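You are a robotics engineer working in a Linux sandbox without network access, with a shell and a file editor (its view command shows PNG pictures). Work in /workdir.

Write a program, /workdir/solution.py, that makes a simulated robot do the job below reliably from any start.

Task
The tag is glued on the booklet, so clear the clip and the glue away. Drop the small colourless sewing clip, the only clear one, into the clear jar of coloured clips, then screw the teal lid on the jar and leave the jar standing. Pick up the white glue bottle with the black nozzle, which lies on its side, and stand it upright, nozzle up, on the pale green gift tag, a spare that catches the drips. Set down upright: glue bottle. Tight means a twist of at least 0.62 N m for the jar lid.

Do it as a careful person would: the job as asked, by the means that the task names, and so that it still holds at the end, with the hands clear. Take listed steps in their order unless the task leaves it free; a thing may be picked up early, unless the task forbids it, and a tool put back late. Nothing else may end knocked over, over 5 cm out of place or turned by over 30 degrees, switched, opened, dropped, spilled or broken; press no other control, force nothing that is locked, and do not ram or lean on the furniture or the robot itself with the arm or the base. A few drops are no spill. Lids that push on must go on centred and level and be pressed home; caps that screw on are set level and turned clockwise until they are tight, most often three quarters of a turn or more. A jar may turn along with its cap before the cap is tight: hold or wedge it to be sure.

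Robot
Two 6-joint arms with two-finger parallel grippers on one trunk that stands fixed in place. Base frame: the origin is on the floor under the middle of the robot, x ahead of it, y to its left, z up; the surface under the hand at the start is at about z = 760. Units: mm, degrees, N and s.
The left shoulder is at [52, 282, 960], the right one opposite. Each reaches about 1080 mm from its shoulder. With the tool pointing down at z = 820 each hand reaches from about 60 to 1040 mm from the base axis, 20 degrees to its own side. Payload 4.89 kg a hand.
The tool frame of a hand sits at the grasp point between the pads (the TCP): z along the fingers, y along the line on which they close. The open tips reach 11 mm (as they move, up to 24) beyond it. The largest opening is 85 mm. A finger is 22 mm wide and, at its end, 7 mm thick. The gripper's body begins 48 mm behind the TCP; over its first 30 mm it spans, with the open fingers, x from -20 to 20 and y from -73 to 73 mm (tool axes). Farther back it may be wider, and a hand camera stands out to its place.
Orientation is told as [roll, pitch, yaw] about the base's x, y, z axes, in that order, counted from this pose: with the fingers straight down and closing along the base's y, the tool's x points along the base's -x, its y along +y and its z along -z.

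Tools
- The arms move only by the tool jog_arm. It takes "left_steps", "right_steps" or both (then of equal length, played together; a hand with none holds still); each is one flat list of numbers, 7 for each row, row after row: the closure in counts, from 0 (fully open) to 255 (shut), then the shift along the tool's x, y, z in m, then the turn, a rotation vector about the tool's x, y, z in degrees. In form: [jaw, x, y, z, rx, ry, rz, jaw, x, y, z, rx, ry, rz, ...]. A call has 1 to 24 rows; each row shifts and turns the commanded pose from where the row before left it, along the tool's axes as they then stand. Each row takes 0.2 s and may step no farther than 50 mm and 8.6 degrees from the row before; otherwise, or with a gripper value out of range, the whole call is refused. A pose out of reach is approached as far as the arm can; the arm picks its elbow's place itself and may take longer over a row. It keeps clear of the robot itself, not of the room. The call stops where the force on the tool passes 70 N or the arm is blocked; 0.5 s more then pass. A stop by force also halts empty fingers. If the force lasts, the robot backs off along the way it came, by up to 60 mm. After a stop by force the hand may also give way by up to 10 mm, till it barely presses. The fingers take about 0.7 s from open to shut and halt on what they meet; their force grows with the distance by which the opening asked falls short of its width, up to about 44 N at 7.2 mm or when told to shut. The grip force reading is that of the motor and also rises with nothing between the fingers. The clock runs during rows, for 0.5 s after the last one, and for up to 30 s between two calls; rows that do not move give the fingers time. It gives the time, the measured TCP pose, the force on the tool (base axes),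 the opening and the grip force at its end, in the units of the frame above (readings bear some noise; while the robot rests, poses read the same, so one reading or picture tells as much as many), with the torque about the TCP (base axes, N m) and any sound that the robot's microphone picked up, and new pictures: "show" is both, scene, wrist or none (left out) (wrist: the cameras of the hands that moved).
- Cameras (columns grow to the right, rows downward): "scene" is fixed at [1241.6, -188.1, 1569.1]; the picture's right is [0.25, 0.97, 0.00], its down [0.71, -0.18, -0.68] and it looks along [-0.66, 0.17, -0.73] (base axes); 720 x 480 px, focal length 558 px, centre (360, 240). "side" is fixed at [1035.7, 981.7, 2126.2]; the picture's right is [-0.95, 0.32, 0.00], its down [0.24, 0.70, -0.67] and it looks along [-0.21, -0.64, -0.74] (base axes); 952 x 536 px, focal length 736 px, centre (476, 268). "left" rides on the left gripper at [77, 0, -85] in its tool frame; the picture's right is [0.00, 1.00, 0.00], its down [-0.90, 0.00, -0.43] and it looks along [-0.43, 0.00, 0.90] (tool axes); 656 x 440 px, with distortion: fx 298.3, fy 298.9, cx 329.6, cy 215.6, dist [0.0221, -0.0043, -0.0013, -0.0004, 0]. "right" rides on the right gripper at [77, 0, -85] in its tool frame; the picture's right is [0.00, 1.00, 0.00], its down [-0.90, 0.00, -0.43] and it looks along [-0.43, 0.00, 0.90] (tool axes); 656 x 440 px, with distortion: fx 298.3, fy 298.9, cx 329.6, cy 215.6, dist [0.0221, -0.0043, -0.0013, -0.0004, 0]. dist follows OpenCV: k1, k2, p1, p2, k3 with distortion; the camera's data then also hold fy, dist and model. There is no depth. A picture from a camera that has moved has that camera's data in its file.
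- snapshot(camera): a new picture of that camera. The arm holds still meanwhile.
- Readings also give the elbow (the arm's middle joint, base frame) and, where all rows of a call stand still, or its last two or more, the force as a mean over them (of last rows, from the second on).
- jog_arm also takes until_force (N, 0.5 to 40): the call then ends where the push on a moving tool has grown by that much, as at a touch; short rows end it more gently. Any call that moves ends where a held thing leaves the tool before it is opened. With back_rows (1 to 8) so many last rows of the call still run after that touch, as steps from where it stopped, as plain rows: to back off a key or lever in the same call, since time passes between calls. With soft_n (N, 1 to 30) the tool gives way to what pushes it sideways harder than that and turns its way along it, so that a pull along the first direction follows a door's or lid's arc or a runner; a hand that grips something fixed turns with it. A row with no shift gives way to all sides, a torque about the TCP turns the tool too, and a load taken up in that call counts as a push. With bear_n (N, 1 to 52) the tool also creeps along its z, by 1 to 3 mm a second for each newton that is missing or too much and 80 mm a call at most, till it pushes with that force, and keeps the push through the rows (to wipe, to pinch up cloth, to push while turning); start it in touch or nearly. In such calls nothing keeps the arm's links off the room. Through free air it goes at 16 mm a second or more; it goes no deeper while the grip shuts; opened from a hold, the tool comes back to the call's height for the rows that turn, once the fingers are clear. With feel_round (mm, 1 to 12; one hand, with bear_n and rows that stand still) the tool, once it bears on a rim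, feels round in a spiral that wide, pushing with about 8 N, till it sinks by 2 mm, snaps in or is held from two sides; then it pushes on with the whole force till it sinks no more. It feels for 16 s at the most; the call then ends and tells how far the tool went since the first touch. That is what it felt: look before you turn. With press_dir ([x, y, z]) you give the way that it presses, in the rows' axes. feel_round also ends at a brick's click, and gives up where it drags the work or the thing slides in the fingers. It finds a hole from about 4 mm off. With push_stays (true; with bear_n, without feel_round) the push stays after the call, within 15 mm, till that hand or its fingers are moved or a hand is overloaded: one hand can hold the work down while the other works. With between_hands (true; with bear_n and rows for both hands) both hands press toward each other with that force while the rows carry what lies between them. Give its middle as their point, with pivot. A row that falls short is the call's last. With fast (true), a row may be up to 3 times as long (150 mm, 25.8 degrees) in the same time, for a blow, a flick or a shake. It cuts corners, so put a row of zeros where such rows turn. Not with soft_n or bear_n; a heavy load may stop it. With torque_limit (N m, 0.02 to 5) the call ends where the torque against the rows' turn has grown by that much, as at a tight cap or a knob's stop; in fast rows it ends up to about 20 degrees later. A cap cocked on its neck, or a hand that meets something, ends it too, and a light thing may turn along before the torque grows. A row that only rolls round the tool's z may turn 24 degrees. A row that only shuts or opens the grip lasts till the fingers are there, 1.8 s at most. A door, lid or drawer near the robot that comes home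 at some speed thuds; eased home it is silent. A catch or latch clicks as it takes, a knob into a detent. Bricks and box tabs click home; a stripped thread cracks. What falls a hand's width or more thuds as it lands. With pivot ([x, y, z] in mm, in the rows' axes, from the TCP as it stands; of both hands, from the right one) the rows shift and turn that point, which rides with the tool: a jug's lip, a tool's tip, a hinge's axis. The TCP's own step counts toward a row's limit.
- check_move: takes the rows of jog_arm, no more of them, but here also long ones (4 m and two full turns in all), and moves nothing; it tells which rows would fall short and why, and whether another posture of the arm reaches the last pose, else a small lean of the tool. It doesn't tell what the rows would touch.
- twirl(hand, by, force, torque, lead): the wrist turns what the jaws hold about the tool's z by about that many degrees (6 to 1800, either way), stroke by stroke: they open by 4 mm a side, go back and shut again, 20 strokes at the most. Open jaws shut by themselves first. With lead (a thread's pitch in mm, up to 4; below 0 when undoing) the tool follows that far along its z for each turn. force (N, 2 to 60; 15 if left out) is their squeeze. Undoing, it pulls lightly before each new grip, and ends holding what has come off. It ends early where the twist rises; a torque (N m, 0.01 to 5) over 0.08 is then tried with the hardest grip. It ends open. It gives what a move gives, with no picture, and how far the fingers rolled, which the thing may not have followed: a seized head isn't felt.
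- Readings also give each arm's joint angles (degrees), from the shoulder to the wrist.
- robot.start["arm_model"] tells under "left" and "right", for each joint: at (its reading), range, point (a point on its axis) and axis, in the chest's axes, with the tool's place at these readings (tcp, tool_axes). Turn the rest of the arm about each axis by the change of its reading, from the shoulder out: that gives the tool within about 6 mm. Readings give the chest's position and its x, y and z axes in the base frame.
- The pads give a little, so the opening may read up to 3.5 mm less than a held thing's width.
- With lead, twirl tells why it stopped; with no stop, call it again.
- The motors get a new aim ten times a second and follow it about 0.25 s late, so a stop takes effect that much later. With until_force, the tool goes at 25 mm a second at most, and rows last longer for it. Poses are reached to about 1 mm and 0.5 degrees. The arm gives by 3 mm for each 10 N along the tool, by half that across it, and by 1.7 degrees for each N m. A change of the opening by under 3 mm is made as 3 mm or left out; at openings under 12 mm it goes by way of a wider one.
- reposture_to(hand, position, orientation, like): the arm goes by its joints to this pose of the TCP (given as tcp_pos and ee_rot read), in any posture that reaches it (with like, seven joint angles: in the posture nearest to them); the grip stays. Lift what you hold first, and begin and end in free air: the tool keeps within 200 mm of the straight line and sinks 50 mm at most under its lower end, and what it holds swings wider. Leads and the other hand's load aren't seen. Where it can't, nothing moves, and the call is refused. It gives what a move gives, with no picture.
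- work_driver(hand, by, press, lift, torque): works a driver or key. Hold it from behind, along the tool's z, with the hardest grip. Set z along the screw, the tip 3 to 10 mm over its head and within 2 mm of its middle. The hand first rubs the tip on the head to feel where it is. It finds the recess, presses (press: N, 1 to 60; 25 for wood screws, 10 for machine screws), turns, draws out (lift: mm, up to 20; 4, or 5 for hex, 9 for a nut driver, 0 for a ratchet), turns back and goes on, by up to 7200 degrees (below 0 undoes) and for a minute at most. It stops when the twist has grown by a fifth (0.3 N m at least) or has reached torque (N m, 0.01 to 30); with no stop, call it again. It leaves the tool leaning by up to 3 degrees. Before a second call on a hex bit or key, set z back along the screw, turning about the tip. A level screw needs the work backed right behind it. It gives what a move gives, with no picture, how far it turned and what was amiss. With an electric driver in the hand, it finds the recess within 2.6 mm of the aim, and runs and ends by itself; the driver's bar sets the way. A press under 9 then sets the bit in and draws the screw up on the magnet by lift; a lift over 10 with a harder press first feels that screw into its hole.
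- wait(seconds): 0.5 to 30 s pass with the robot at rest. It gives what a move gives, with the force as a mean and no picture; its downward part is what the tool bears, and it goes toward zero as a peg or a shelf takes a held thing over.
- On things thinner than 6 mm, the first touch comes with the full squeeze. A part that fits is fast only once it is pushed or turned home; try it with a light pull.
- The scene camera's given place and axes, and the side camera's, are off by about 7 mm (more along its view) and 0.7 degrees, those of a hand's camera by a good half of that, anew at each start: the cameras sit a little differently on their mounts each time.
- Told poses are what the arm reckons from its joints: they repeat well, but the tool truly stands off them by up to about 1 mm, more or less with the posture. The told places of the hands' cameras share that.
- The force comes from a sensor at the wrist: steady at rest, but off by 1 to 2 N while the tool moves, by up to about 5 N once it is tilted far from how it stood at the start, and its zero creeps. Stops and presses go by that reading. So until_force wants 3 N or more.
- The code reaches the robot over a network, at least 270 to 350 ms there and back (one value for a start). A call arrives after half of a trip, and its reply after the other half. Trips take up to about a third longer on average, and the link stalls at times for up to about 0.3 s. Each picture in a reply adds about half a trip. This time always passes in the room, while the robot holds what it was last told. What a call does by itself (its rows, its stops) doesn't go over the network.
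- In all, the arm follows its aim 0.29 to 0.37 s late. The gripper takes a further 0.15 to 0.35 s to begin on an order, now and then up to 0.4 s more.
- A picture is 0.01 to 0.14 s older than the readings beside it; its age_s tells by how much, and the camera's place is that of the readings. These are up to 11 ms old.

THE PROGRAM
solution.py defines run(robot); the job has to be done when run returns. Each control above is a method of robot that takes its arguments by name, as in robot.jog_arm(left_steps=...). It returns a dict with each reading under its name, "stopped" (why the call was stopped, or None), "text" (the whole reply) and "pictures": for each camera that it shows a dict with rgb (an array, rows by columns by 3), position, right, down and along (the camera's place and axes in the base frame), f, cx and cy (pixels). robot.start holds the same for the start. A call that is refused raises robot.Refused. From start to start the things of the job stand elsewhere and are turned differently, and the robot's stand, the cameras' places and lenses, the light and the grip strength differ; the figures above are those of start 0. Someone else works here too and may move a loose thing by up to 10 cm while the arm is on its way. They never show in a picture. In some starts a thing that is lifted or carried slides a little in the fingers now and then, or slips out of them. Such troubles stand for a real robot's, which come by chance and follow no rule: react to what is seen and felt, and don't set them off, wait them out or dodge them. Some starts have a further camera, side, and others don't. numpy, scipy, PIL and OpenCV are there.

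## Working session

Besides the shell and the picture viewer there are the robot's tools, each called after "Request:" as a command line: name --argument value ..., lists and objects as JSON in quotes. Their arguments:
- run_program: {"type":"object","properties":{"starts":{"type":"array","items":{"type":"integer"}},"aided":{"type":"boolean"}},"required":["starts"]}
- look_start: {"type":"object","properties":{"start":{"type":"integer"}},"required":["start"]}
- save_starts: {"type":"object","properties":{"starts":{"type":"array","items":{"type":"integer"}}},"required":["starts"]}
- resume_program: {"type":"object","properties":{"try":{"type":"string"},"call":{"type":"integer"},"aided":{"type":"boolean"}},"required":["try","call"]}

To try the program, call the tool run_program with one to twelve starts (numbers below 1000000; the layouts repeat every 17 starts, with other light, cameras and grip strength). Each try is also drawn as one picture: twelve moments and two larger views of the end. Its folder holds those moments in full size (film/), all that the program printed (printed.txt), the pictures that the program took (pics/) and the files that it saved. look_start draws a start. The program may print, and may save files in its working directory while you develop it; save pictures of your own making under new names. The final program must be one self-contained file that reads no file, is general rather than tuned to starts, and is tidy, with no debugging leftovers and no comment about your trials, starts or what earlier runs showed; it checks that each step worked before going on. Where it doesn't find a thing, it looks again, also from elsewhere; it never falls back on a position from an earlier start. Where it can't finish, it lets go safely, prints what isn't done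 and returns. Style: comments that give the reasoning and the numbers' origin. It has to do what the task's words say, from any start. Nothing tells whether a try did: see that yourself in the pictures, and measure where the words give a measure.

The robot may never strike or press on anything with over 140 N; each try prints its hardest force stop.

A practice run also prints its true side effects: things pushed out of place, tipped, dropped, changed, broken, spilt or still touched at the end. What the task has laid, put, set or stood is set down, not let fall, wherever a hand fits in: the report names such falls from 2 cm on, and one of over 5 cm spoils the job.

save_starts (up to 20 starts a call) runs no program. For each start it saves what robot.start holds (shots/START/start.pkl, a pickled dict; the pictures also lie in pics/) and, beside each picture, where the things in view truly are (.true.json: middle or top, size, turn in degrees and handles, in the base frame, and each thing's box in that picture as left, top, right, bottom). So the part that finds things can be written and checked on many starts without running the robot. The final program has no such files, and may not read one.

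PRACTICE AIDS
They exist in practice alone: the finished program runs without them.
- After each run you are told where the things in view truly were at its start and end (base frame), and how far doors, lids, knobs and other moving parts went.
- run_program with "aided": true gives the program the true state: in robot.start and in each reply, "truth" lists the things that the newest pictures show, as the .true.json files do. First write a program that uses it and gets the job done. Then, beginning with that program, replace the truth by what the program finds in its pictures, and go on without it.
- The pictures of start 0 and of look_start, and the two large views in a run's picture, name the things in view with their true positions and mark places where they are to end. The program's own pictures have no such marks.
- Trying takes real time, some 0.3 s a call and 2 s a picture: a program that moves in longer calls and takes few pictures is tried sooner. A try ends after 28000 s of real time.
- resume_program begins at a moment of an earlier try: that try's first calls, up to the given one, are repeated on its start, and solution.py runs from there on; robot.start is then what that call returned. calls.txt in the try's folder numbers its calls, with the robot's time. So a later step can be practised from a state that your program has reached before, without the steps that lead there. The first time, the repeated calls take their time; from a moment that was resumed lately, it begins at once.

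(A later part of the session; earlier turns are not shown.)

```bash
cd /workdir; cat dev/p4_find.py
```

```text
# ---------------------------------------------------------------------------------------------
# The things
#
# Sizes and colours were measured in the hand cameras' pictures. `red` and `blue` are the logs of
# R/G and B/G, less the desk's: white is (-0.18, 0), the pale green tag (-0.24, -0.09), the teal lid
# (-0.9, 0.1), the clear clip (-0.11, 0), pink paper (0.09, 0.04), the yellow tag (-0.07, -0.29).
# `light` is the log of G; against the desk the mat is -0.5, the clip 0.5 and white 1.0.

WORK_MIDDLE, WORK_HALF = (800.0, 0.0), 480.0        # the part of the desk that the hands can reach
CLIP_LENGTH, CLIP_WIDTH = 27.0, 10.0
WORST_MISFIT = 3.5                                  # in units of each measure's usual scatter
JAR_RADIUS, JAR_HEIGHT = 29.0, 66.0
JAR_GLINTS = [(46.5, 28.5, 90), (54.2, 21.8, 180)]  # height, radius, and arc either side of the camera
LID_RADIUS, LID_HEIGHT = 26.0, 12.0
LID_PROFILE = [(0.0, 25.1), (10.3, 25.7), (12.7, 24.5)]      # height and radius, fitted to its silhouettes
BOTTLE_RADIUS, BOTTLE_LENGTH = 19.5, 150.0
BODY_PROFILE = [(0.0, 17.0), (2.5, BOTTLE_RADIUS), (101.0, BOTTLE_RADIUS), (106.0, 17.5), (109.5, 13.0)]
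CAP_PROFILE = [(110.0, 14.0), (125.0, 14.0)]
LYING_LEVEL = 781.0                                 # of the bottle's axis: 1 mm more on the mat, 1 mm less off it


def disc(diameter):
    return cv2.getStructuringElement(cv2.MORPH_ELLIPSE, (int(diameter) | 1,) * 2)


def opened(image, diameter):
    """The image without its bright features narrower than the diameter."""
    return cv2.morphologyEx(image.astype(np.uint8 if image.dtype == bool else np.float32), cv2.MORPH_OPEN, disc(diameter))


def blobs(mask, least, most=np.inf):
    """The connected parts of a mask with an area within these bounds, holes filled."""
    outlines, _ = cv2.findContours(mask.astype(np.uint8), cv2.RETR_EXTERNAL, cv2.CHAIN_APPROX_NONE)
    for outline in outlines:
        if least <= cv2.contourArea(outline) <= most:
            yield cv2.drawContours(np.zeros(mask.shape, np.uint8), [outline], -1, 1, -1), outline[:, 0]


def box_of(plan, outline):
    """Middle, length, width and azimuth of the smallest rectangle round an outline in a plan."""
    corners = plan.place(cv2.boxPoints(cv2.minAreaRect(outline)))
    short, long = sorted((corners[1] - corners[0], corners[2] - corners[1]), key=np.linalg.norm)
    return corners.mean(0), np.linalg.norm(long) + plan.cell, np.linalg.norm(short) + plan.cell, azimuth(long)


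def lathed(profile, foot, axis):
    """Points on a round body, given as (height, radius) pairs."""
    across = unit(np.cross(axis, [0.3, 0.5, 0.8] if abs(axis[2]) < 0.4 else [1.0, 0.0, 0.0]))
    angles = np.radians(np.arange(0, 360, 10))[:, None]
    ring = np.cos(angles) * across + np.sin(angles) * np.cross(axis, across)
    return np.vstack([foot + height * axis + radius * ring for height, radius in profile])


def silhouette(view, points):
    """The corners of a convex body's outline in the picture."""
    pixels = view.pixels(points)
    return pixels[cv2.convexHull(pixels.astype(np.float32), returnPoints=False)[:, 0]]


def outside(corners, pixels):
    """How far each pixel lies outside a silhouette; below zero within it."""
    sides = np.roll(corners, -1, 0) - corners
    normals = sides[:, ::-1] * (1, -1) / np.maximum(np.linalg.norm(sides, axis=1), 1e-9)[:, None]
    return (pixels @ normals.T - np.sum(corners * normals, 1)).max(1)


def fit_outline(view, outline, profile, pose, guess, leeway, cover=None):
    """Places a round convex body so that its silhouette runs along an outline in the picture.

    pose(values) gives its foot and axis; leeway is how far each value is expected to lie from the guess; cover is
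    the profile of a part in front. Returns the pose and the share of its visible edge that the outline bears out.
    """
    free = cv2.erode(view.clear, disc(7), borderValue=0)
    edge = outline[free[outline[:, 1], outline[:, 0]] > 0].astype(float)
    values = guess = np.asarray(guess, float)
    if len(edge) < 30:
        return pose(guess), 0.0

    def corners(part, trial):
        return silhouette(view, lathed(part, *pose(trial)))

    def misses(trial):
        off = outside(corners(profile, trial), edge)
        if cover:
            off = np.maximum(off, -outside(corners(cover, trial), edge))
        return np.r_[off + 1.0, (trial - guess) / leeway]       # an outline's pixels lie just inside

    for tolerance in (8.0, 1.5):
        values = least_squares(misses, values, loss="cauchy", f_scale=tolerance, max_nfev=40).x
    drawn = cv2.polylines(np.zeros_like(free), [np.round(corners(profile, values)).astype(np.int32)], True, 1) & free
    if cover:
        cv2.fillConvexPoly(drawn, np.round(corners(cover, values)).astype(np.int32), 0)
    far_from_edge = np.ones_like(free)
    far_from_edge[outline[:, 1], outline[:, 0]] = 0
    distances = cv2.distanceTransform(far_from_edge, cv2.DIST_L2, 3)[drawn > 0]
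    allowed = max(2.0, 1.5 * view.lens[0, 0] / np.linalg.norm(pose(values)[0] - view.pos))      # 1.5 mm
    return pose(values), float(np.mean(distances <= allowed)) if len(distances) >= 30 else 0.0


def in_sight(view, points):
    """The share of these points that the view shows."""
    return float(view.sample(points[None])[3].mean())


def teal_outlines(view):
    teal = (view.red < -0.3) & (view.blue > -0.05) & (view.blue < 0.25) & (view.clear > 0)
    return [outline for _, outline in blobs(opened(teal, 3), 250)]


def find_lid(view, foot=DESK):
    """The middle of the lid's lower edge, if it lies level at that height, or None."""
    found = []
    for outline in teal_outlines(view):
        guess = view.on_level(outline, foot + LID_HEIGHT / 2)
        if not 40 < np.ptp(guess[:, :2], axis=0).max() < 85:
            continue
        pose, share = fit_outline(view, outline, LID_PROFILE, lambda v: (at(v, foot), UP), guess.mean(0)[:2], 20.0)
        if share > 0.7 and in_sight(view, lathed(LID_PROFILE, *pose)) > 0.7:
            found.append((share, pose[0]))
    return max(found, key=lambda item: item[0])[1] if found else None


def find_lid_near(view, foot, axis):
    """Foot and axis of the lid at the fingers, or None. It is expected in about the given pose, but may have
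    slid along the pads or tipped between them."""
    expected = silhouette(view, lathed(LID_PROFILE, foot, axis))
    outlines = [outline for outline in teal_outlines(view) if outside(expected, outline.mean(0)[None]) < 0]
    if not outlines:
        return None

    def pose(values):
        return foot + values[:3], turn(view.hand_rot[:, 1], values[3]) @ axis

    found, share = fit_outline(view, np.vstack(outlines), LID_PROFILE, pose, np.zeros(4), 5.0)
    dbg("near", found[0] - foot, share)
    return found if share > 0.6 else None


def glint_strength(view, middles):
    """For each trial place of the jar, how well the two thin bright rings show that its glass makes where
    it bends: round the shoulder, on the camera's side only, and round the foot of the neck."""
    total, count = 0.0, 0
    facing = azimuth(view.pos - middles.mean(0))
    for height, radius, arc in JAR_GLINTS:
        ring = np.array([heading(facing + angle) for angle in range(-arc, arc, 5)])
        samples = [view.sample(middles[:, None] + height * UP + r * ring) for r in (radius - 2, radius, radius + 2)]
        inside, on, outside = (sample[2] for sample in samples)
        seen = samples[0][3] & samples[2][3]
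        total = total + np.sum(np.clip(on - np.maximum(inside, outside), -0.05, 0.15) * seen, 1)
        count += len(ring)
    return total / count


def jar_near(view, place, reach):
    """The best place for the jar within reach of a place, and how strongly its rings show there."""
    for half, step in ((reach, 1.0), (1.0, 0.2)):
        steps = np.arange(-half, half + step / 2, step)
        middles = place + np.array([(x, y, 0.0) for x in steps for y in steps])
        strengths = glint_strength(view, middles)
        place = middles[np.argmax(strengths)]
    return place, float(strengths.max())


def find_jar(view, last=None):
    """The middle of the open jar's foot, or None: the rings round a small patch of strong reds. Glare can wash
    the reds out, so the place where it was last seen is tried too."""
    plan = Plan(view, WORK_MIDDLE, WORK_HALF, DESK + 14, 2.0)
    reds = cv2.morphologyEx(((plan.red > 0.3) & plan.seen).astype(np.uint8), cv2.MORPH_CLOSE, disc(7))
    guesses = [box_of(plan, outline)[0] for _, outline in blobs(reds, 25, 500)] + ([] if last is None else [last])
    found = [jar_near(view, at(guess, DESK), 16) for guess in guesses]
    place, strength = max(found, key=lambda item: item[1], default=(None, 0.0))
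    return place if strength > 0.03 else None


def find_clips(view, middle=WORK_MIDDLE, half=WORK_HALF):
    """What might be the clear clip, the likeliest first, as (misfit, place, azimuth of its length).

    It shows as a solid colourless bar, lighter than all round it. Thinner things, like the mat's lines and
    figures, are taken out first, and so are wider ones.
    """
    plan = Plan(view, middle, half, MAT + 4, 1.0 if half > 150 else 0.5)
    solid = opened(plan.light, 5 / plan.cell)
    lighter = solid - opened(solid, 21 / plan.cell)
    found = []
    for level in (0.15, 0.3, 0.5, 0.7):         # from a clip on the desk to one on the black mat
        for blob, outline in blobs((lighter > level) & plan.seen, 130 / plan.cell ** 2, 600 / plan.cell ** 2):
            place, length, width, direction = box_of(plan, outline)
            inside = blob > 0
            around = (cv2.dilate(blob, disc(10 / plan.cell)) > 0) & (cv2.dilate(blob, disc(4 / plan.cell)) == 0)
            red, blue = plan.red[inside], plan.blue[inside]
            colourless = np.mean((np.abs(red + 0.11) < 0.09) & (np.abs(blue) < 0.08))
            contrast = np.median(plan.light[inside]) - plan.light[around]
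            if colourless < 0.8 or not plan.seen[around].all() or np.mean(contrast > 0.15) < 0.6:
                continue
            # The jaw stands up to 12 mm high, so the clip looks longer or wider when seen at a slant.
            slant = (place - view.pos)[:2] / (view.pos[2] - MAT)
            extra_length, extra_width = (7 * abs(slant @ heading(direction + a)[:2]) for a in (0, 90))
            fill = inside.sum() * plan.cell ** 2 / (length * width)
            misfit = np.linalg.norm([(length - CLIP_LENGTH - extra_length) / (3 + extra_length / 2),
                                     (width - CLIP_WIDTH - extra_width) / (2 + extra_width / 2),
                                     (fill - 0.88) / 0.1, (np.median(red) + 0.11) / 0.04, np.median(blue) / 0.05])
            if misfit < WORST_MISFIT:
                found.append((float(misfit), place, direction))
    return distinct(sorted(found, key=lambda clip: clip[0]))


def distinct(clips):
    """The first of each group of clips that are in the same place."""
    return [clip for i, clip in enumerate(clips) if all(apart(clip[1], other[1]) > 12 for other in clips[:i])]


def likeliest_clips(sightings):
    """The few places where most views agree on a clip; a chance likeness seldom holds from another side."""
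    def doubt(clip):
        return sum(other[0] - WORST_MISFIT for other in sightings if apart(other[1], clip[1]) < 8) + clip[0]

    return distinct(sorted(sightings, key=doubt))[:4]


def tag_green(red, blue, light):
    """Where these colours are the tag's. Overexposed, it comes out white."""
    return (red < -0.14) & (blue > -0.22) & (blue < np.where(light > np.log(250), 0.05, -0.035))


def find_tag(view):
    """The middle of the pale green tag, 63 by 55 mm, or None; of several, the greenest."""
    plan = Plan(view, WORK_MIDDLE, WORK_HALF, DESK, 1.5)
    green = opened(tag_green(plan.red, plan.blue, plan.light) & plan.seen, 3)
    found = []
    for blob, outline in blobs(green, 2300 / plan.cell ** 2, 4000 / plan.cell ** 2):
        place, length, width, _ = box_of(plan, outline)
        if abs(length - 64) < 6 and abs(width - 56) < 6:
            found.append((-np.median(plan.blue[blob > 0]), place))
    return max(found, key=lambda item: item[0])[1] if found else None


def on_tag(view, base):
    """Whether the bottle standing here is on the middle of the tag: green shows round its foot, but no farther
    out than the tag's corners would reach."""
    hide_bottle(view, base, UP)
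    red, blue, light, seen = view.sample(np.array([lathed([(0.0, radius)], base, UP) for radius in (25.0, 46.0)]))
    near, far = np.sum(tag_green(red, blue, light) & seen, 1) / np.maximum(seen.sum(1), 8)
    dbg("on tag", seen.sum(1), near, far)
    return near > 0.7 and far < 0.15


def white_outlines(view):
    """Outlines of the large white things. The label's letters may notch them, which the fit bears."""
    # The bottle's flanks take on the colours of the room; the green tag lacks both red and blue.
    white = (view.red < -0.08) & (view.red > -0.4) & (view.blue > -0.12) & (view.blue < 0.12) & (view.clear > 0)
    white &= (view.red > -0.17) | (view.blue > -0.06) | (view.light > np.log(250))
    if white.sum() < 500:
        return []
    white &= view.light > np.percentile(view.light[white], 95) - 0.7
    white = cv2.morphologyEx(white.astype(np.uint8), cv2.MORPH_CLOSE, disc(3))
    return [outline for _, outline in blobs(opened(white, 7), 700)]


def cap_darkness(view, base, axis):
    """How much darker than the body the picture is where the cap of a bottle in this pose would be."""
    across = unit(np.cross(view.pos - base, axis))
    facing = np.cross(axis, across)
    cap, body = (view.sample(np.array([[base + along * axis + 10 * facing + aside * across for aside in (-7, 0, 7)]
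                                       for along in heights]))
                 for heights in ((114, 117, 120), range(10, 101, 10)))
    if not cap[3].all() or body[3].mean() < 0.6:
        return 0.0
    return float(np.percentile(body[2][body[3]], 70) - np.percentile(cap[2], 30))       # both have glints and print


def find_bottle(view):
    """The middle of the bottle's base and the direction of its nozzle, lying or standing, or None."""
    def lying(values):
        return at(values, LYING_LEVEL) - 55 * heading(values[2]), heading(values[2])

    def standing(values):
        return at(values, DESK), UP

    found = []
    for outline in white_outlines(view):
        flat = view.on_level(outline, LYING_LEVEL)[:, :2]
        length = np.linalg.svd(flat - flat.mean(0), full_matrices=False)[2][0]
        trials = [(standing, view.on_level(outline, DESK + 65)[:, :2].mean(0), CAP_PROFILE)]
        if 85 < np.ptp(flat @ length) < 190:
            trials += [(lying, [*(flat.min(0) + flat.max(0)) / 2, azimuth(way * length)], None) for way in (1, -1)]
        for attitude, guess, cover in trials:
            pose, share = fit_outline(view, outline, BODY_PROFILE, attitude, guess, 20.0, cover)
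            darkness = cap_darkness(view, *pose)
            dbg("   bottle?", pose, share, darkness)
            if share > 0.6 and darkness > 1.0 and in_sight(view, lathed(BODY_PROFILE[:1], *pose)) > 0.7:
                found.append((share + darkness / 2, pose))
    return max(found, key=lambda item: item[0])[1] if found else None


def hide_bottle(view, base, axis):
    """Masks the bottle with 2 mm to spare; it mirrors the tag's green."""
    view.hide(lathed([(-1.0, BOTTLE_RADIUS + 2), (CAP_PROFILE[-1][0], BOTTLE_RADIUS + 2)], base, axis))


def lies_at(view, base, axis):
    """Whether the bottle lies within 7 mm of this pose just below the hand. That is judged by the end of its white
    body that is on the camera's side, since the hand shades the rest."""
    end, outwards = (106.0, axis) if axis @ view.hand_rot[:, 0] > 0 else (1.5, -axis)
    crest = np.array([base + end * axis + BOTTLE_RADIUS * turn(axis, angle) @ UP for angle in (-15, 0, 15)])
    red, _, light, _ = view.sample(np.array([crest - 7 * outwards, crest + 7 * outwards]))
    dbg("lies at", red[0], light[0] - light[1] + 2 * np.abs(red[0] - red[1]))
    return np.all(red[0] < -0.05) and np.all(light[0] - light[1] + 2 * np.abs(red[0] - red[1]) > 0.35)


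def find_upright_bottle(view, base, axis):
    """Base and axis of an upright bottle close in front of the hand, or None.

    It is in the hand's shadow there and no lighter than the desk, so its two straight sides are sought as edges.
    How far apart they show tells how near it is at each height, and so how it leans.
    """
    across = view.hand_rot[:, 1]
    ahead = np.cross(axis, across)
    heights = np.arange(6.0, 96.0, 2.0)
    best = np.zeros(3)
    for spans, steps in (((4, 12, 14), (0.5, 1.0, 1.0)), ((0.5, 1, 1), (0.25, 0.25, 0.25))):
        trials = best + np.array(list(itertools.product(*(np.arange(-a, a + b / 2, b) for a, b in zip(spans, steps)))))
        aside, nearer, lean = trials.T[..., None, None]
        middles = base + heights[:, None] * axis + aside * across + (nearer + np.radians(lean) * (heights[:, None] - 40)) * ahead
        sight = middles - view.pos
        sight -= (sight @ axis)[..., None] * axis
        distance = np.linalg.norm(sight, axis=-1, keepdims=True)
        to_side = np.cross(axis, sight) / np.sqrt(distance ** 2 - BOTTLE_RADIUS ** 2)
        strengths = []
        for side in (-1, 1):
            inner, outer = (view.sample(middles + side * (BOTTLE_RADIUS + by) * to_side) for by in (-0.7, 0.7))
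            step = np.abs(inner[2] - outer[2]) + 2 * np.abs(inner[0] - outer[0])
            seen = outer[3] & outer[3][len(trials) // 2]
            strengths.append(np.sum(np.sqrt(step) * seen, 1) / np.maximum(seen.sum(1), 12))
        best = trials[np.argmax(strengths[0] + strengths[1])]
    dbg("upright", best, strengths[0].max(), strengths[1].max())
    if min(strengths[0].max(), strengths[1].max()) < 0.35:
        return None
    aside, nearer, lean = best
    return base + aside * across + (nearer - 40 * np.radians(lean)) * ahead, unit(axis + np.radians(lean) * ahead)


def bare_desk(view):
    """A function that gives, for points, the distance to the nearest spot that isn't seen to be bare desk."""
    plan = Plan(view, WORK_MIDDLE, WORK_HALF, DESK, 4.0)
    red, blue, light = (cv2.medianBlur(image, 3) for image in (plan.red, plan.blue, plan.light))
    bare = (np.abs(red) < 0.08) & (np.abs(blue) < 0.1) & plan.seen
    if bare.any():
        bare &= np.abs(light - np.median(light[bare])) < 0.35
    room = ndimage.distance_transform_edt(np.pad(bare, 1))[1:-1, 1:-1] * plan.cell
    return lambda points: ndimage.map_coordinates(room, ((points[:, :2] - plan.corner) / plan.cell).T, order=1)
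```

```bash
cd /workdir; cat dev/p5_hand.py; sed -n 1,230p dev/p6_job.py
```

```text
# ---------------------------------------------------------------------------------------------
# The hands

SAFE = DESK + 135           # TCP height at which the fingertips, and a lid in them, clear the jar by 40 mm


class Hand(Arm):
    """An arm with its camera, and what its fingers hold."""

    def __init__(self, robot, readings, side):
        super().__init__(robot, readings, side)
        told = robot.start["pictures"][side]
        axes = np.column_stack([told["right"], told["down"], told["along"]])
        self.mount = np.r_[self.rot.T @ (told["position"] - self.pos), rotation_between(self.rot, axes)]
        self.desk_tint = None
        self.taken_at = None        # the pose in which the held thing last rested on something

    def look(self):
        self.readings.update(self.robot.wait(seconds=0.5))      # the arm settles, so the pose fits the picture
        picture = self.robot.snapshot(camera=self.side)["pictures"][self.side]
        view = View(picture, self.pos, self.rot, self.opening, self.mount)
        if self.desk_tint is not None:
            view.balance(self.desk_tint)
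        dbg_view(self, picture)
        return view

    def survey(self, over):
        """Four views of the arm's half of the desk. The first survey also calibrates the camera.

        The first view takes in the desk's near strip; the others show the mat with the hand turned three ways.
        """
        self.set_opening(WIDE_OPEN)
        views = []
        for x, y, height, yaw in ((620, 200, 260, 0), (830, 160, 190, 0), (840, 150, 200, -90), (780, 60, 200, 90)):
            self.travel(np.array([x, y * self.outward, DESK + height]), pointing_down(yaw * self.outward), over)
            views.append(self.look())
        if self.desk_tint is None:
            self.mount = find_mount(views, self.mount)
            strip = Plan(views[0], (680.0, 200.0 * self.outward), 100, DESK, 2.0)       # mostly bare desk
            self.desk_tint = np.median(strip.red[strip.seen]), np.median(strip.blue[strip.seen])
            dbg_mount(self)
            for view in views:
                view.balance(self.desk_tint)
        return views

    def viewpoint(self, point, distance, yaws):
        """A pose within reach from which the camera has the point well above the fingers in its picture."""
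        sight = unit([-0.21, 0.0, 1.0])         # 12 degrees off the fingers' direction: about row 145 of 440
        outwards = heading(azimuth(point - self.points[0]))
        for lean, yaw in itertools.product((0, 15, 30, 45), yaws):
            rot = turn(np.cross(outwards, UP), lean) @ pointing_down(yaw)
            pos = point - rot @ (self.mount[:3] + distance * sight)
            if self.solve(pos, rot) is not None:
                return pos, rot
        return None

    def look_at(self, point, distance, over, yaws=(0, -45, 45, -90, 90)):
        pose = self.viewpoint(point, distance, yaws)
        if pose is None:
            raise Trouble(f"the {self.side} camera cannot get a view of {np.round(point)}")
        self.travel(*pose, over)
        return self.look()

    def grasp(self, what, least, most):
        """Shuts the fingers; the opening tells whether the thing is between them."""
        self.set_opening(0)
        self.taken_at = self.pos, self.rot
        dbg("grasp", what, self.opening, self.pos)
        if not least <= self.opening <= most:
            raise Trouble(f"the fingers shut to {self.opening:.0f} mm, which is not the {what}")

    def holds(self):
        return self.taken_at is not None and self.opening > 3

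    def release(self, opening):
        self.set_opening(opening)
        self.taken_at = None

    def back_off(self, distance):
        self.move(self.pos - distance * self.rot[:, 2], step=15.0)

    def set_down(self, pos, rot, play):
        """Lowers what is held till it rests; it should do so within `play` of this pose."""
        self.move(pos + (play + 2) * UP, rot, step=12.0)
        touched = self.feel(pos - play * UP, rot)
        dbg("set_down", touched, self.pos - pos, self.read("wrist_force"), self.read("wrist_torque"))
        if not touched or not self.holds():
            raise Trouble("nothing was felt to take the weight")
        self.taken_at = self.pos, self.rot

    def put_back(self):
        """Sets what is held down where it last rested or, if the way there is barred, straight below."""
        pos, rot = self.taken_at
        with contextlib.suppress(Trouble):
            self.travel(pos + 25 * UP, rot, max(self.pos[2], SAFE - 20), step=20.0)
        if self.holds():
            self.feel(at(self.pos, pos[2] - 20))


def hand_points(opening):
    """Points on the hand in the tool frame: the fingertips, and all the rest.

    The fingers and the palm are as the task gives them; the camera's housing, the box opposite it and the
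    wrist were measured in the scene camera's pictures.
    """
    half, tip = opening / 2, tip_reach(opening)
    tips = [(x, side * y, z) for side in (-1, 1) for x in (-11, 0, 11)
            for y, z in ((half, tip), (half + 7, tip), (half + 11, tip - 20))]
    rest = [(x, side * y, z) for side in (-1, 1) for x in (-20, 20)
            for y, z in ((half + 24, tip - 42), (58 + half / 3, -48), (73, -75), (30, -48), (0, -48))]
    rest += itertools.product((63, 83, 103), (-20, 0, 20), (-118, -98, -78))
    rest += [(x, y, z) for x, z in ((-44, -72), (-51, -112)) for y in (-16, 16)]
    rest += [(*(40 * heading(angle))[:2], z) for angle in range(0, 360, 45) for z in (-100, -140, -190, -240)]
    return np.array(tips, float), np.array(rest, float)


def gap_to(points, foot, axis, length, radius):
    """The least distance from the points to a cylinder."""
    along = (points - foot) @ axis
    beside = np.linalg.norm(points - foot - along[:, None] * axis, axis=1) - radius
    beyond = np.maximum(along - length, -along)
    return float(np.hypot(np.maximum(beside, 0), np.maximum(beyond, 0)).min())


def between(start, end, count):
    """Evenly spaced poses that lead from one pose to another."""
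    spin = rotation_between(start[1], end[1])
    return [(start[0] + (end[0] - start[0]) * k / count, start[1] @ turn(spin, k / count)) for k in range(1, count + 1)]


def raised(pose, by):
    return pose[0] + by * UP, pose[1]


def drawn_back(pose, by):
    return pose[0] - by * pose[1][:, 2], pose[1]


# ---------------------------------------------------------------------------------------------
# The job

ATTEMPTS = 6                # for each step; a thing may be moved or slip more than once
RIM = DESK + JAR_HEIGHT

CLIP_OPENING = 22.0
CLIP_MISFIT = 2.4           # in close views the clear clip's is about 1, or 2 where it touches the mat's print
LID_OPENING = 66.0
LID_BELOW_TCP = 24.0        # the fingertips then end 3 mm above the lid's lower edge, clear of the jar's shoulder
NECK_DEPTH = 7.0            # a centred lid slips this far over the neck before the threads meet
THREAD_PITCH = 3.8
TWIST_ENOUGH = 0.62 + 0.08  # what the task asks, and what the wrist's reading may be off by
TWIST_WANTED = 0.85         # well over that, and under the 1.1 at which the fingers slip round the lid
TWIST_PER_DEGREE = 0.07     # once the lid is home; it is mostly the two arms that give
STROKE = 84.0               # farther round, the knuckles would meet the holding hand's camera
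HOLD_HEIGHT, HOLD_DIP, HOLD_SHORT = 29.0, 17.0, 8.0     # the holding hand stays under the turning hand's fingers
HOLD_STAND_OFF = 55.0       # its fingertips are then 20 mm short of the glass

BOTTLE_OPENING = 62.0
BOTTLE_SET_BACK = 12.0      # TCP short of the bottle's axis, so that the fingertips stay off what it lies on
BOTTLE_STAND_OFF = 70.0     # the hand comes in and leaves along its fingers by this much
STAND_LEAN = 35.0           # the hand then dips as much when the bottle is upright, and its wrist clears the desk
STAND_GRIP = 68.0           # above the bottle's weight, and high enough for the camera under the hand


class Job:
    def __init__(self, robot):
        readings = dict(robot.start)
        self.left, self.right = self.hands = [Hand(robot, readings, side) for side in ("left", "right")]
        self.out = set(self.hands)          # the hands that are not parked
        self.clips = []                     # (misfit, place, azimuth) of what may be the clear clip
        self.jar = self.lid = self.tag = None       # middles of their undersides, as last seen
        self.bottle = None                  # middle of its base, and the nozzle's direction
        self.over = SAFE                    # the TCP's height for crossing the desk
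        self.clip_left_over_jar = False
        self.turned = 0.0                   # how far the lid has been screwed on

    @property
    def lid_on_jar(self):
        return self.lid is not None and self.lid[2] > DESK + JAR_HEIGHT / 2

    # ---- looking, and keeping clear

    def use(self, *hands):
        """Parks the hands that are not named."""
        for hand in self.hands:
            if hand in self.out and hand not in hands:
                hand.park(self.over)
        self.out = set(hands)

    def note(self, view):
        """Keeps the places of all that a view shows, and returns their names."""
        found = {"bottle": find_bottle(view)}
        if found["bottle"] is not None:
            hide_bottle(view, *found["bottle"])
        found["tag"] = find_tag(view)
        if not self.lid_on_jar:
            found.update(lid=find_lid(view), jar=find_jar(view, self.jar))
        names = {name for name in found if found[name] is not None}
        for name in names:
            setattr(self, name, found[name])
            dbg("  saw", name, found[name])
        return names

    def survey(self):
        """Looks over the whole desk with both hands; returns the names of the things seen."""
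        sightings, names = [], set()
        for hand in sorted(self.hands, key=lambda hand: hand not in self.out):
            self.use(hand)
            for view in hand.survey(self.over):
                names |= self.note(view)
                sightings += self.clips_in(view, WORK_MIDDLE, WORK_HALF, WORST_MISFIT)
        self.clips = likeliest_clips(sightings)
        return names

    def locate(self, name, hand):
        """Finds a thing afresh: from above where it was, then from other sides, then all over the desk."""
        last = getattr(self, name)
        if last is not None:
            point = last[0] + 60 * last[1] if name == "bottle" else last
            self.use(hand)
            # From 340 mm the view spans the 100 mm that the thing may have been moved.
            for yaws in ((0, 45, -45), (90, 45, 0), (-90, -45, 0)):
                if hand.viewpoint(point, 340, yaws) and name in self.note(hand.look_at(point, 340, self.over, yaws)):
                    return
        if name not in self.survey():
            raise Trouble(f"the {name} is nowhere to be seen")

    def room(self, poses, opening, ignore=(), load=None, floor=DESK + 12):
        """The least gap that the hand, and its load (points in the tool frame), leave to the jar, the lid and the
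        bottle in these poses; zero if the hand's body comes lower than the floor given."""
        solids = []
        if self.jar is not None and "jar" not in ignore:
            solids.append((self.jar, UP, JAR_HEIGHT + 5, JAR_RADIUS))
        if self.lid is not None and "lid" not in ignore and not self.lid_on_jar:
            solids.append((self.lid, UP, LID_HEIGHT, LID_RADIUS))
        if self.bottle is not None and "bottle" not in ignore:
            solids += [(*self.bottle, CAP_PROFILE[-1][0], BOTTLE_RADIUS), (*self.bottle, BOTTLE_LENGTH, 3.0)]
        tips, rest = hand_points(opening)
        if any((pos + rest @ rot.T)[:, 2].min() < floor for pos, rot in poses):
            return 0.0
        local = np.vstack([tips, rest] + ([] if load is None else [load]))
        points = np.vstack([pos + local @ rot.T for pos, rot in poses])
        return min((gap_to(points, *solid) for solid in solids), default=np.inf)

    def let_go(self):
        """Sets down what is held and draws both hands clear; the jar's holder last."""
        for hand in sorted(self.out, key=lambda hand: hand.rot[2, 2]):
            if hand.holds() and np.linalg.norm(hand.pos - hand.taken_at[0]) > 8:
                hand.put_back()
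            hand.release(min(max(hand.opening + 20, CLIP_OPENING), WIDE_OPEN) if hand.holds() else hand.opening)
            with contextlib.suppress(Trouble):
                if hand.pos[2] < SAFE - 10:
                    hand.back_off(60)
            with contextlib.suppress(Trouble):
                hand.park(self.over)
        self.out = set()

    # ---- the clip

    def clips_in(self, view, middle, half, misfit=CLIP_MISFIT):
        """What a view shows that may be the clear clip, but for what is in the jar or a part of the bottle."""
        clips = [clip for clip in find_clips(view, middle, half) if clip[0] < misfit]
        if self.jar is not None:
            clips = [clip for clip in clips if apart(clip[1], self.jar) > JAR_RADIUS + 3]
        if self.bottle is not None:
            bottle = silhouette(view, lathed(BODY_PROFILE, *self.bottle))
            clips = [clip for clip in clips if outside(bottle, view.pixels([clip[1]])) > 0]
        return clips

    def clip_grasp(self, place, direction):
        """The hand, pose, opening and the clip's place in the tool frame for the plainest grasp within reach; or None.

        Far out on the mat the hand has to lean: best along the clip, where a corner of each pad still gets down
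        to it. It may also stand askew, since the closing pads turn so light a thing square.
        """
        leans = sorted(itertools.product((0, -15, 15, -30, 30), (0, -12, 12, -24, 24, -36, 36), (0, -7, 7)),
                       key=lambda lean: abs(lean[0]) / 15 + abs(lean[1]) / 18 + abs(lean[2]) / 5)
        hands = sorted(self.hands, key=lambda hand: apart(hand.points[0], place) - 60 * (hand in self.out))
        direction = (direction + 90) % 180 - 90
        for gap in (4.0, 0.1):
            for (skew, pitch, roll), hand, flip in itertools.product(leans, hands, (0, 180)):
                rot = pointing_down(direction + skew + flip) @ turn((0, 1, 0), pitch) @ turn((1, 0, 0), roll)
                opening = CLIP_OPENING + CLIP_LENGTH * abs(np.sin(np.radians(skew)))
                corner = -np.sign(rot[2, 0]) * min(10.0, abs(pitch) / 2)
                held = np.array([corner, 0.0, tip_reach(CLIP_WIDTH)])
                pose = at(place, MAT) - rot @ held, rot
                pose = raised(pose, MAT - (pose[0] + hand_points(opening)[0] @ rot.T)[:, 2].min())
                if (self.room([pose], opening, floor=DESK + 30) >= gap
                        and hand.reaches(raised(pose, 60), raised(pose, -5)) is not None):
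                    return hand, pose, opening, held
        return None

    def come_to_clip(self):
        """Brings a hand over the clip, and returns its grasp once a close look from there confirms it; or None."""
        surveyed = False
        for _ in range(16):
            if not self.clips and not surveyed:
                self.survey()
                surveyed = True
            if not self.clips:
                break
            _, place, direction = self.clips[0]
            self.clips = [clip for clip in self.clips if apart(clip[1], place) > 15]
            grasp = self.clip_grasp(place, direction)
            if grasp is None:
                continue
            hand, pose, opening, held = grasp
            dbg("clip", place, direction, hand.side, pose[0], held)
            self.use(hand)
            hand.set_opening(60)        # wide, so that the camera sees between the fingers
            hover = raised(pose, 55)
            hand.travel(*hover, self.over if apart(hand.pos, hover[0]) > 20 else hover[0][2])
            close = self.clips_in(hand.look(), place, 130)
            dbg("  close", close)
            if close and apart(close[0][1], place) < 4 and abs((close[0][2] - direction + 90) % 180 - 90) < 12:
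                return hand, (pose[0] + at(close[0][1] - place, 0), pose[1]), opening, held
            if not close:
                # Not there, or no longer: a wider view shows whether it has been moved.
                close = [clip for clip in self.clips_in(hand.look_at(place, 300, self.over), place, 160)
                         if apart(clip[1], place) > 15]
            self.clips = close[:2] + self.clips
        return None

    def drop_clip(self):
        if self.jar is None:
            self.locate("jar", self.left)
        grasp = self.come_to_clip()
        if grasp is None:
            if self.clip_left_over_jar:
                return          # it left the fingers over the jar, and it is nowhere on the desk
            raise Trouble("the clear clip is nowhere to be seen within reach")
        hand, pose, opening, held = grasp
        self.clips.insert(0, (0.0, pose[0] + pose[1] @ held, azimuth(pose[1][:, 0])))     # for another attempt
        hand.set_opening(opening)
        hand.move(*raised(pose, 16), step=12.0)
        if not hand.feel(*raised(pose, -6)) or hand.pos[2] > pose[0][2] + 3.5:
            raise Trouble("the fingertips did not come down beside the clip")
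        hand.move(hand.pos + UP)        # just off the mat, so that the fingers can close
        hand.grasp("clip", 5.0, 15.0)
        try:
            hand.rise(SAFE - 25)
            self.bring_to_mouth(hand, held)
            hand.release(CLIP_WIDTH + 8)
        finally:
            self.clip_left_over_jar = not hand.holds() and apart(hand.pos, self.jar) < 2 * JAR_RADIUS
        hand.rise(SAFE)
        hand.set_opening(WIDE_OPEN)

        # The clip can hardly be seen among the others, but it would be on the desk had it missed.
        self.clips = self.clips_in(hand.look_at(self.jar, 260, self.over), self.jar, 130)
        if self.clips:
            raise Trouble("the clip seems to lie beside the jar")

    def bring_to_mouth(self, hand, held):
        """The opening fingers would jam in the 40 mm mouth, so they stay just above it. A clip that was taken by
        the pads' corner hangs up to 8 mm lower than they do."""
        rot = pointing_down(self.come_to_jar(hand, held))
        mouth = at(self.jar, RIM + 3.0 + 0.8 * abs(held[0])) - rot @ held
        hand.move(mouth + 14 * UP, rot, step=12.0)
        if hand.feel(mouth):
            hand.move(hand.pos + 2 * UP)
        place, strength = jar_near(hand.look(), self.jar, 6)
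        dbg("at mouth", place - self.jar, strength, hand.pos - mouth)
        if strength < 0.01 or apart(place, self.jar) > 4 or not hand.holds():
            raise Trouble("the clip is not over the jar's mouth")

    def come_to_jar(self, hand, held):
        """Carries a load to above the open jar, till a look from there confirms the jar's place; returns the yaw."""
```

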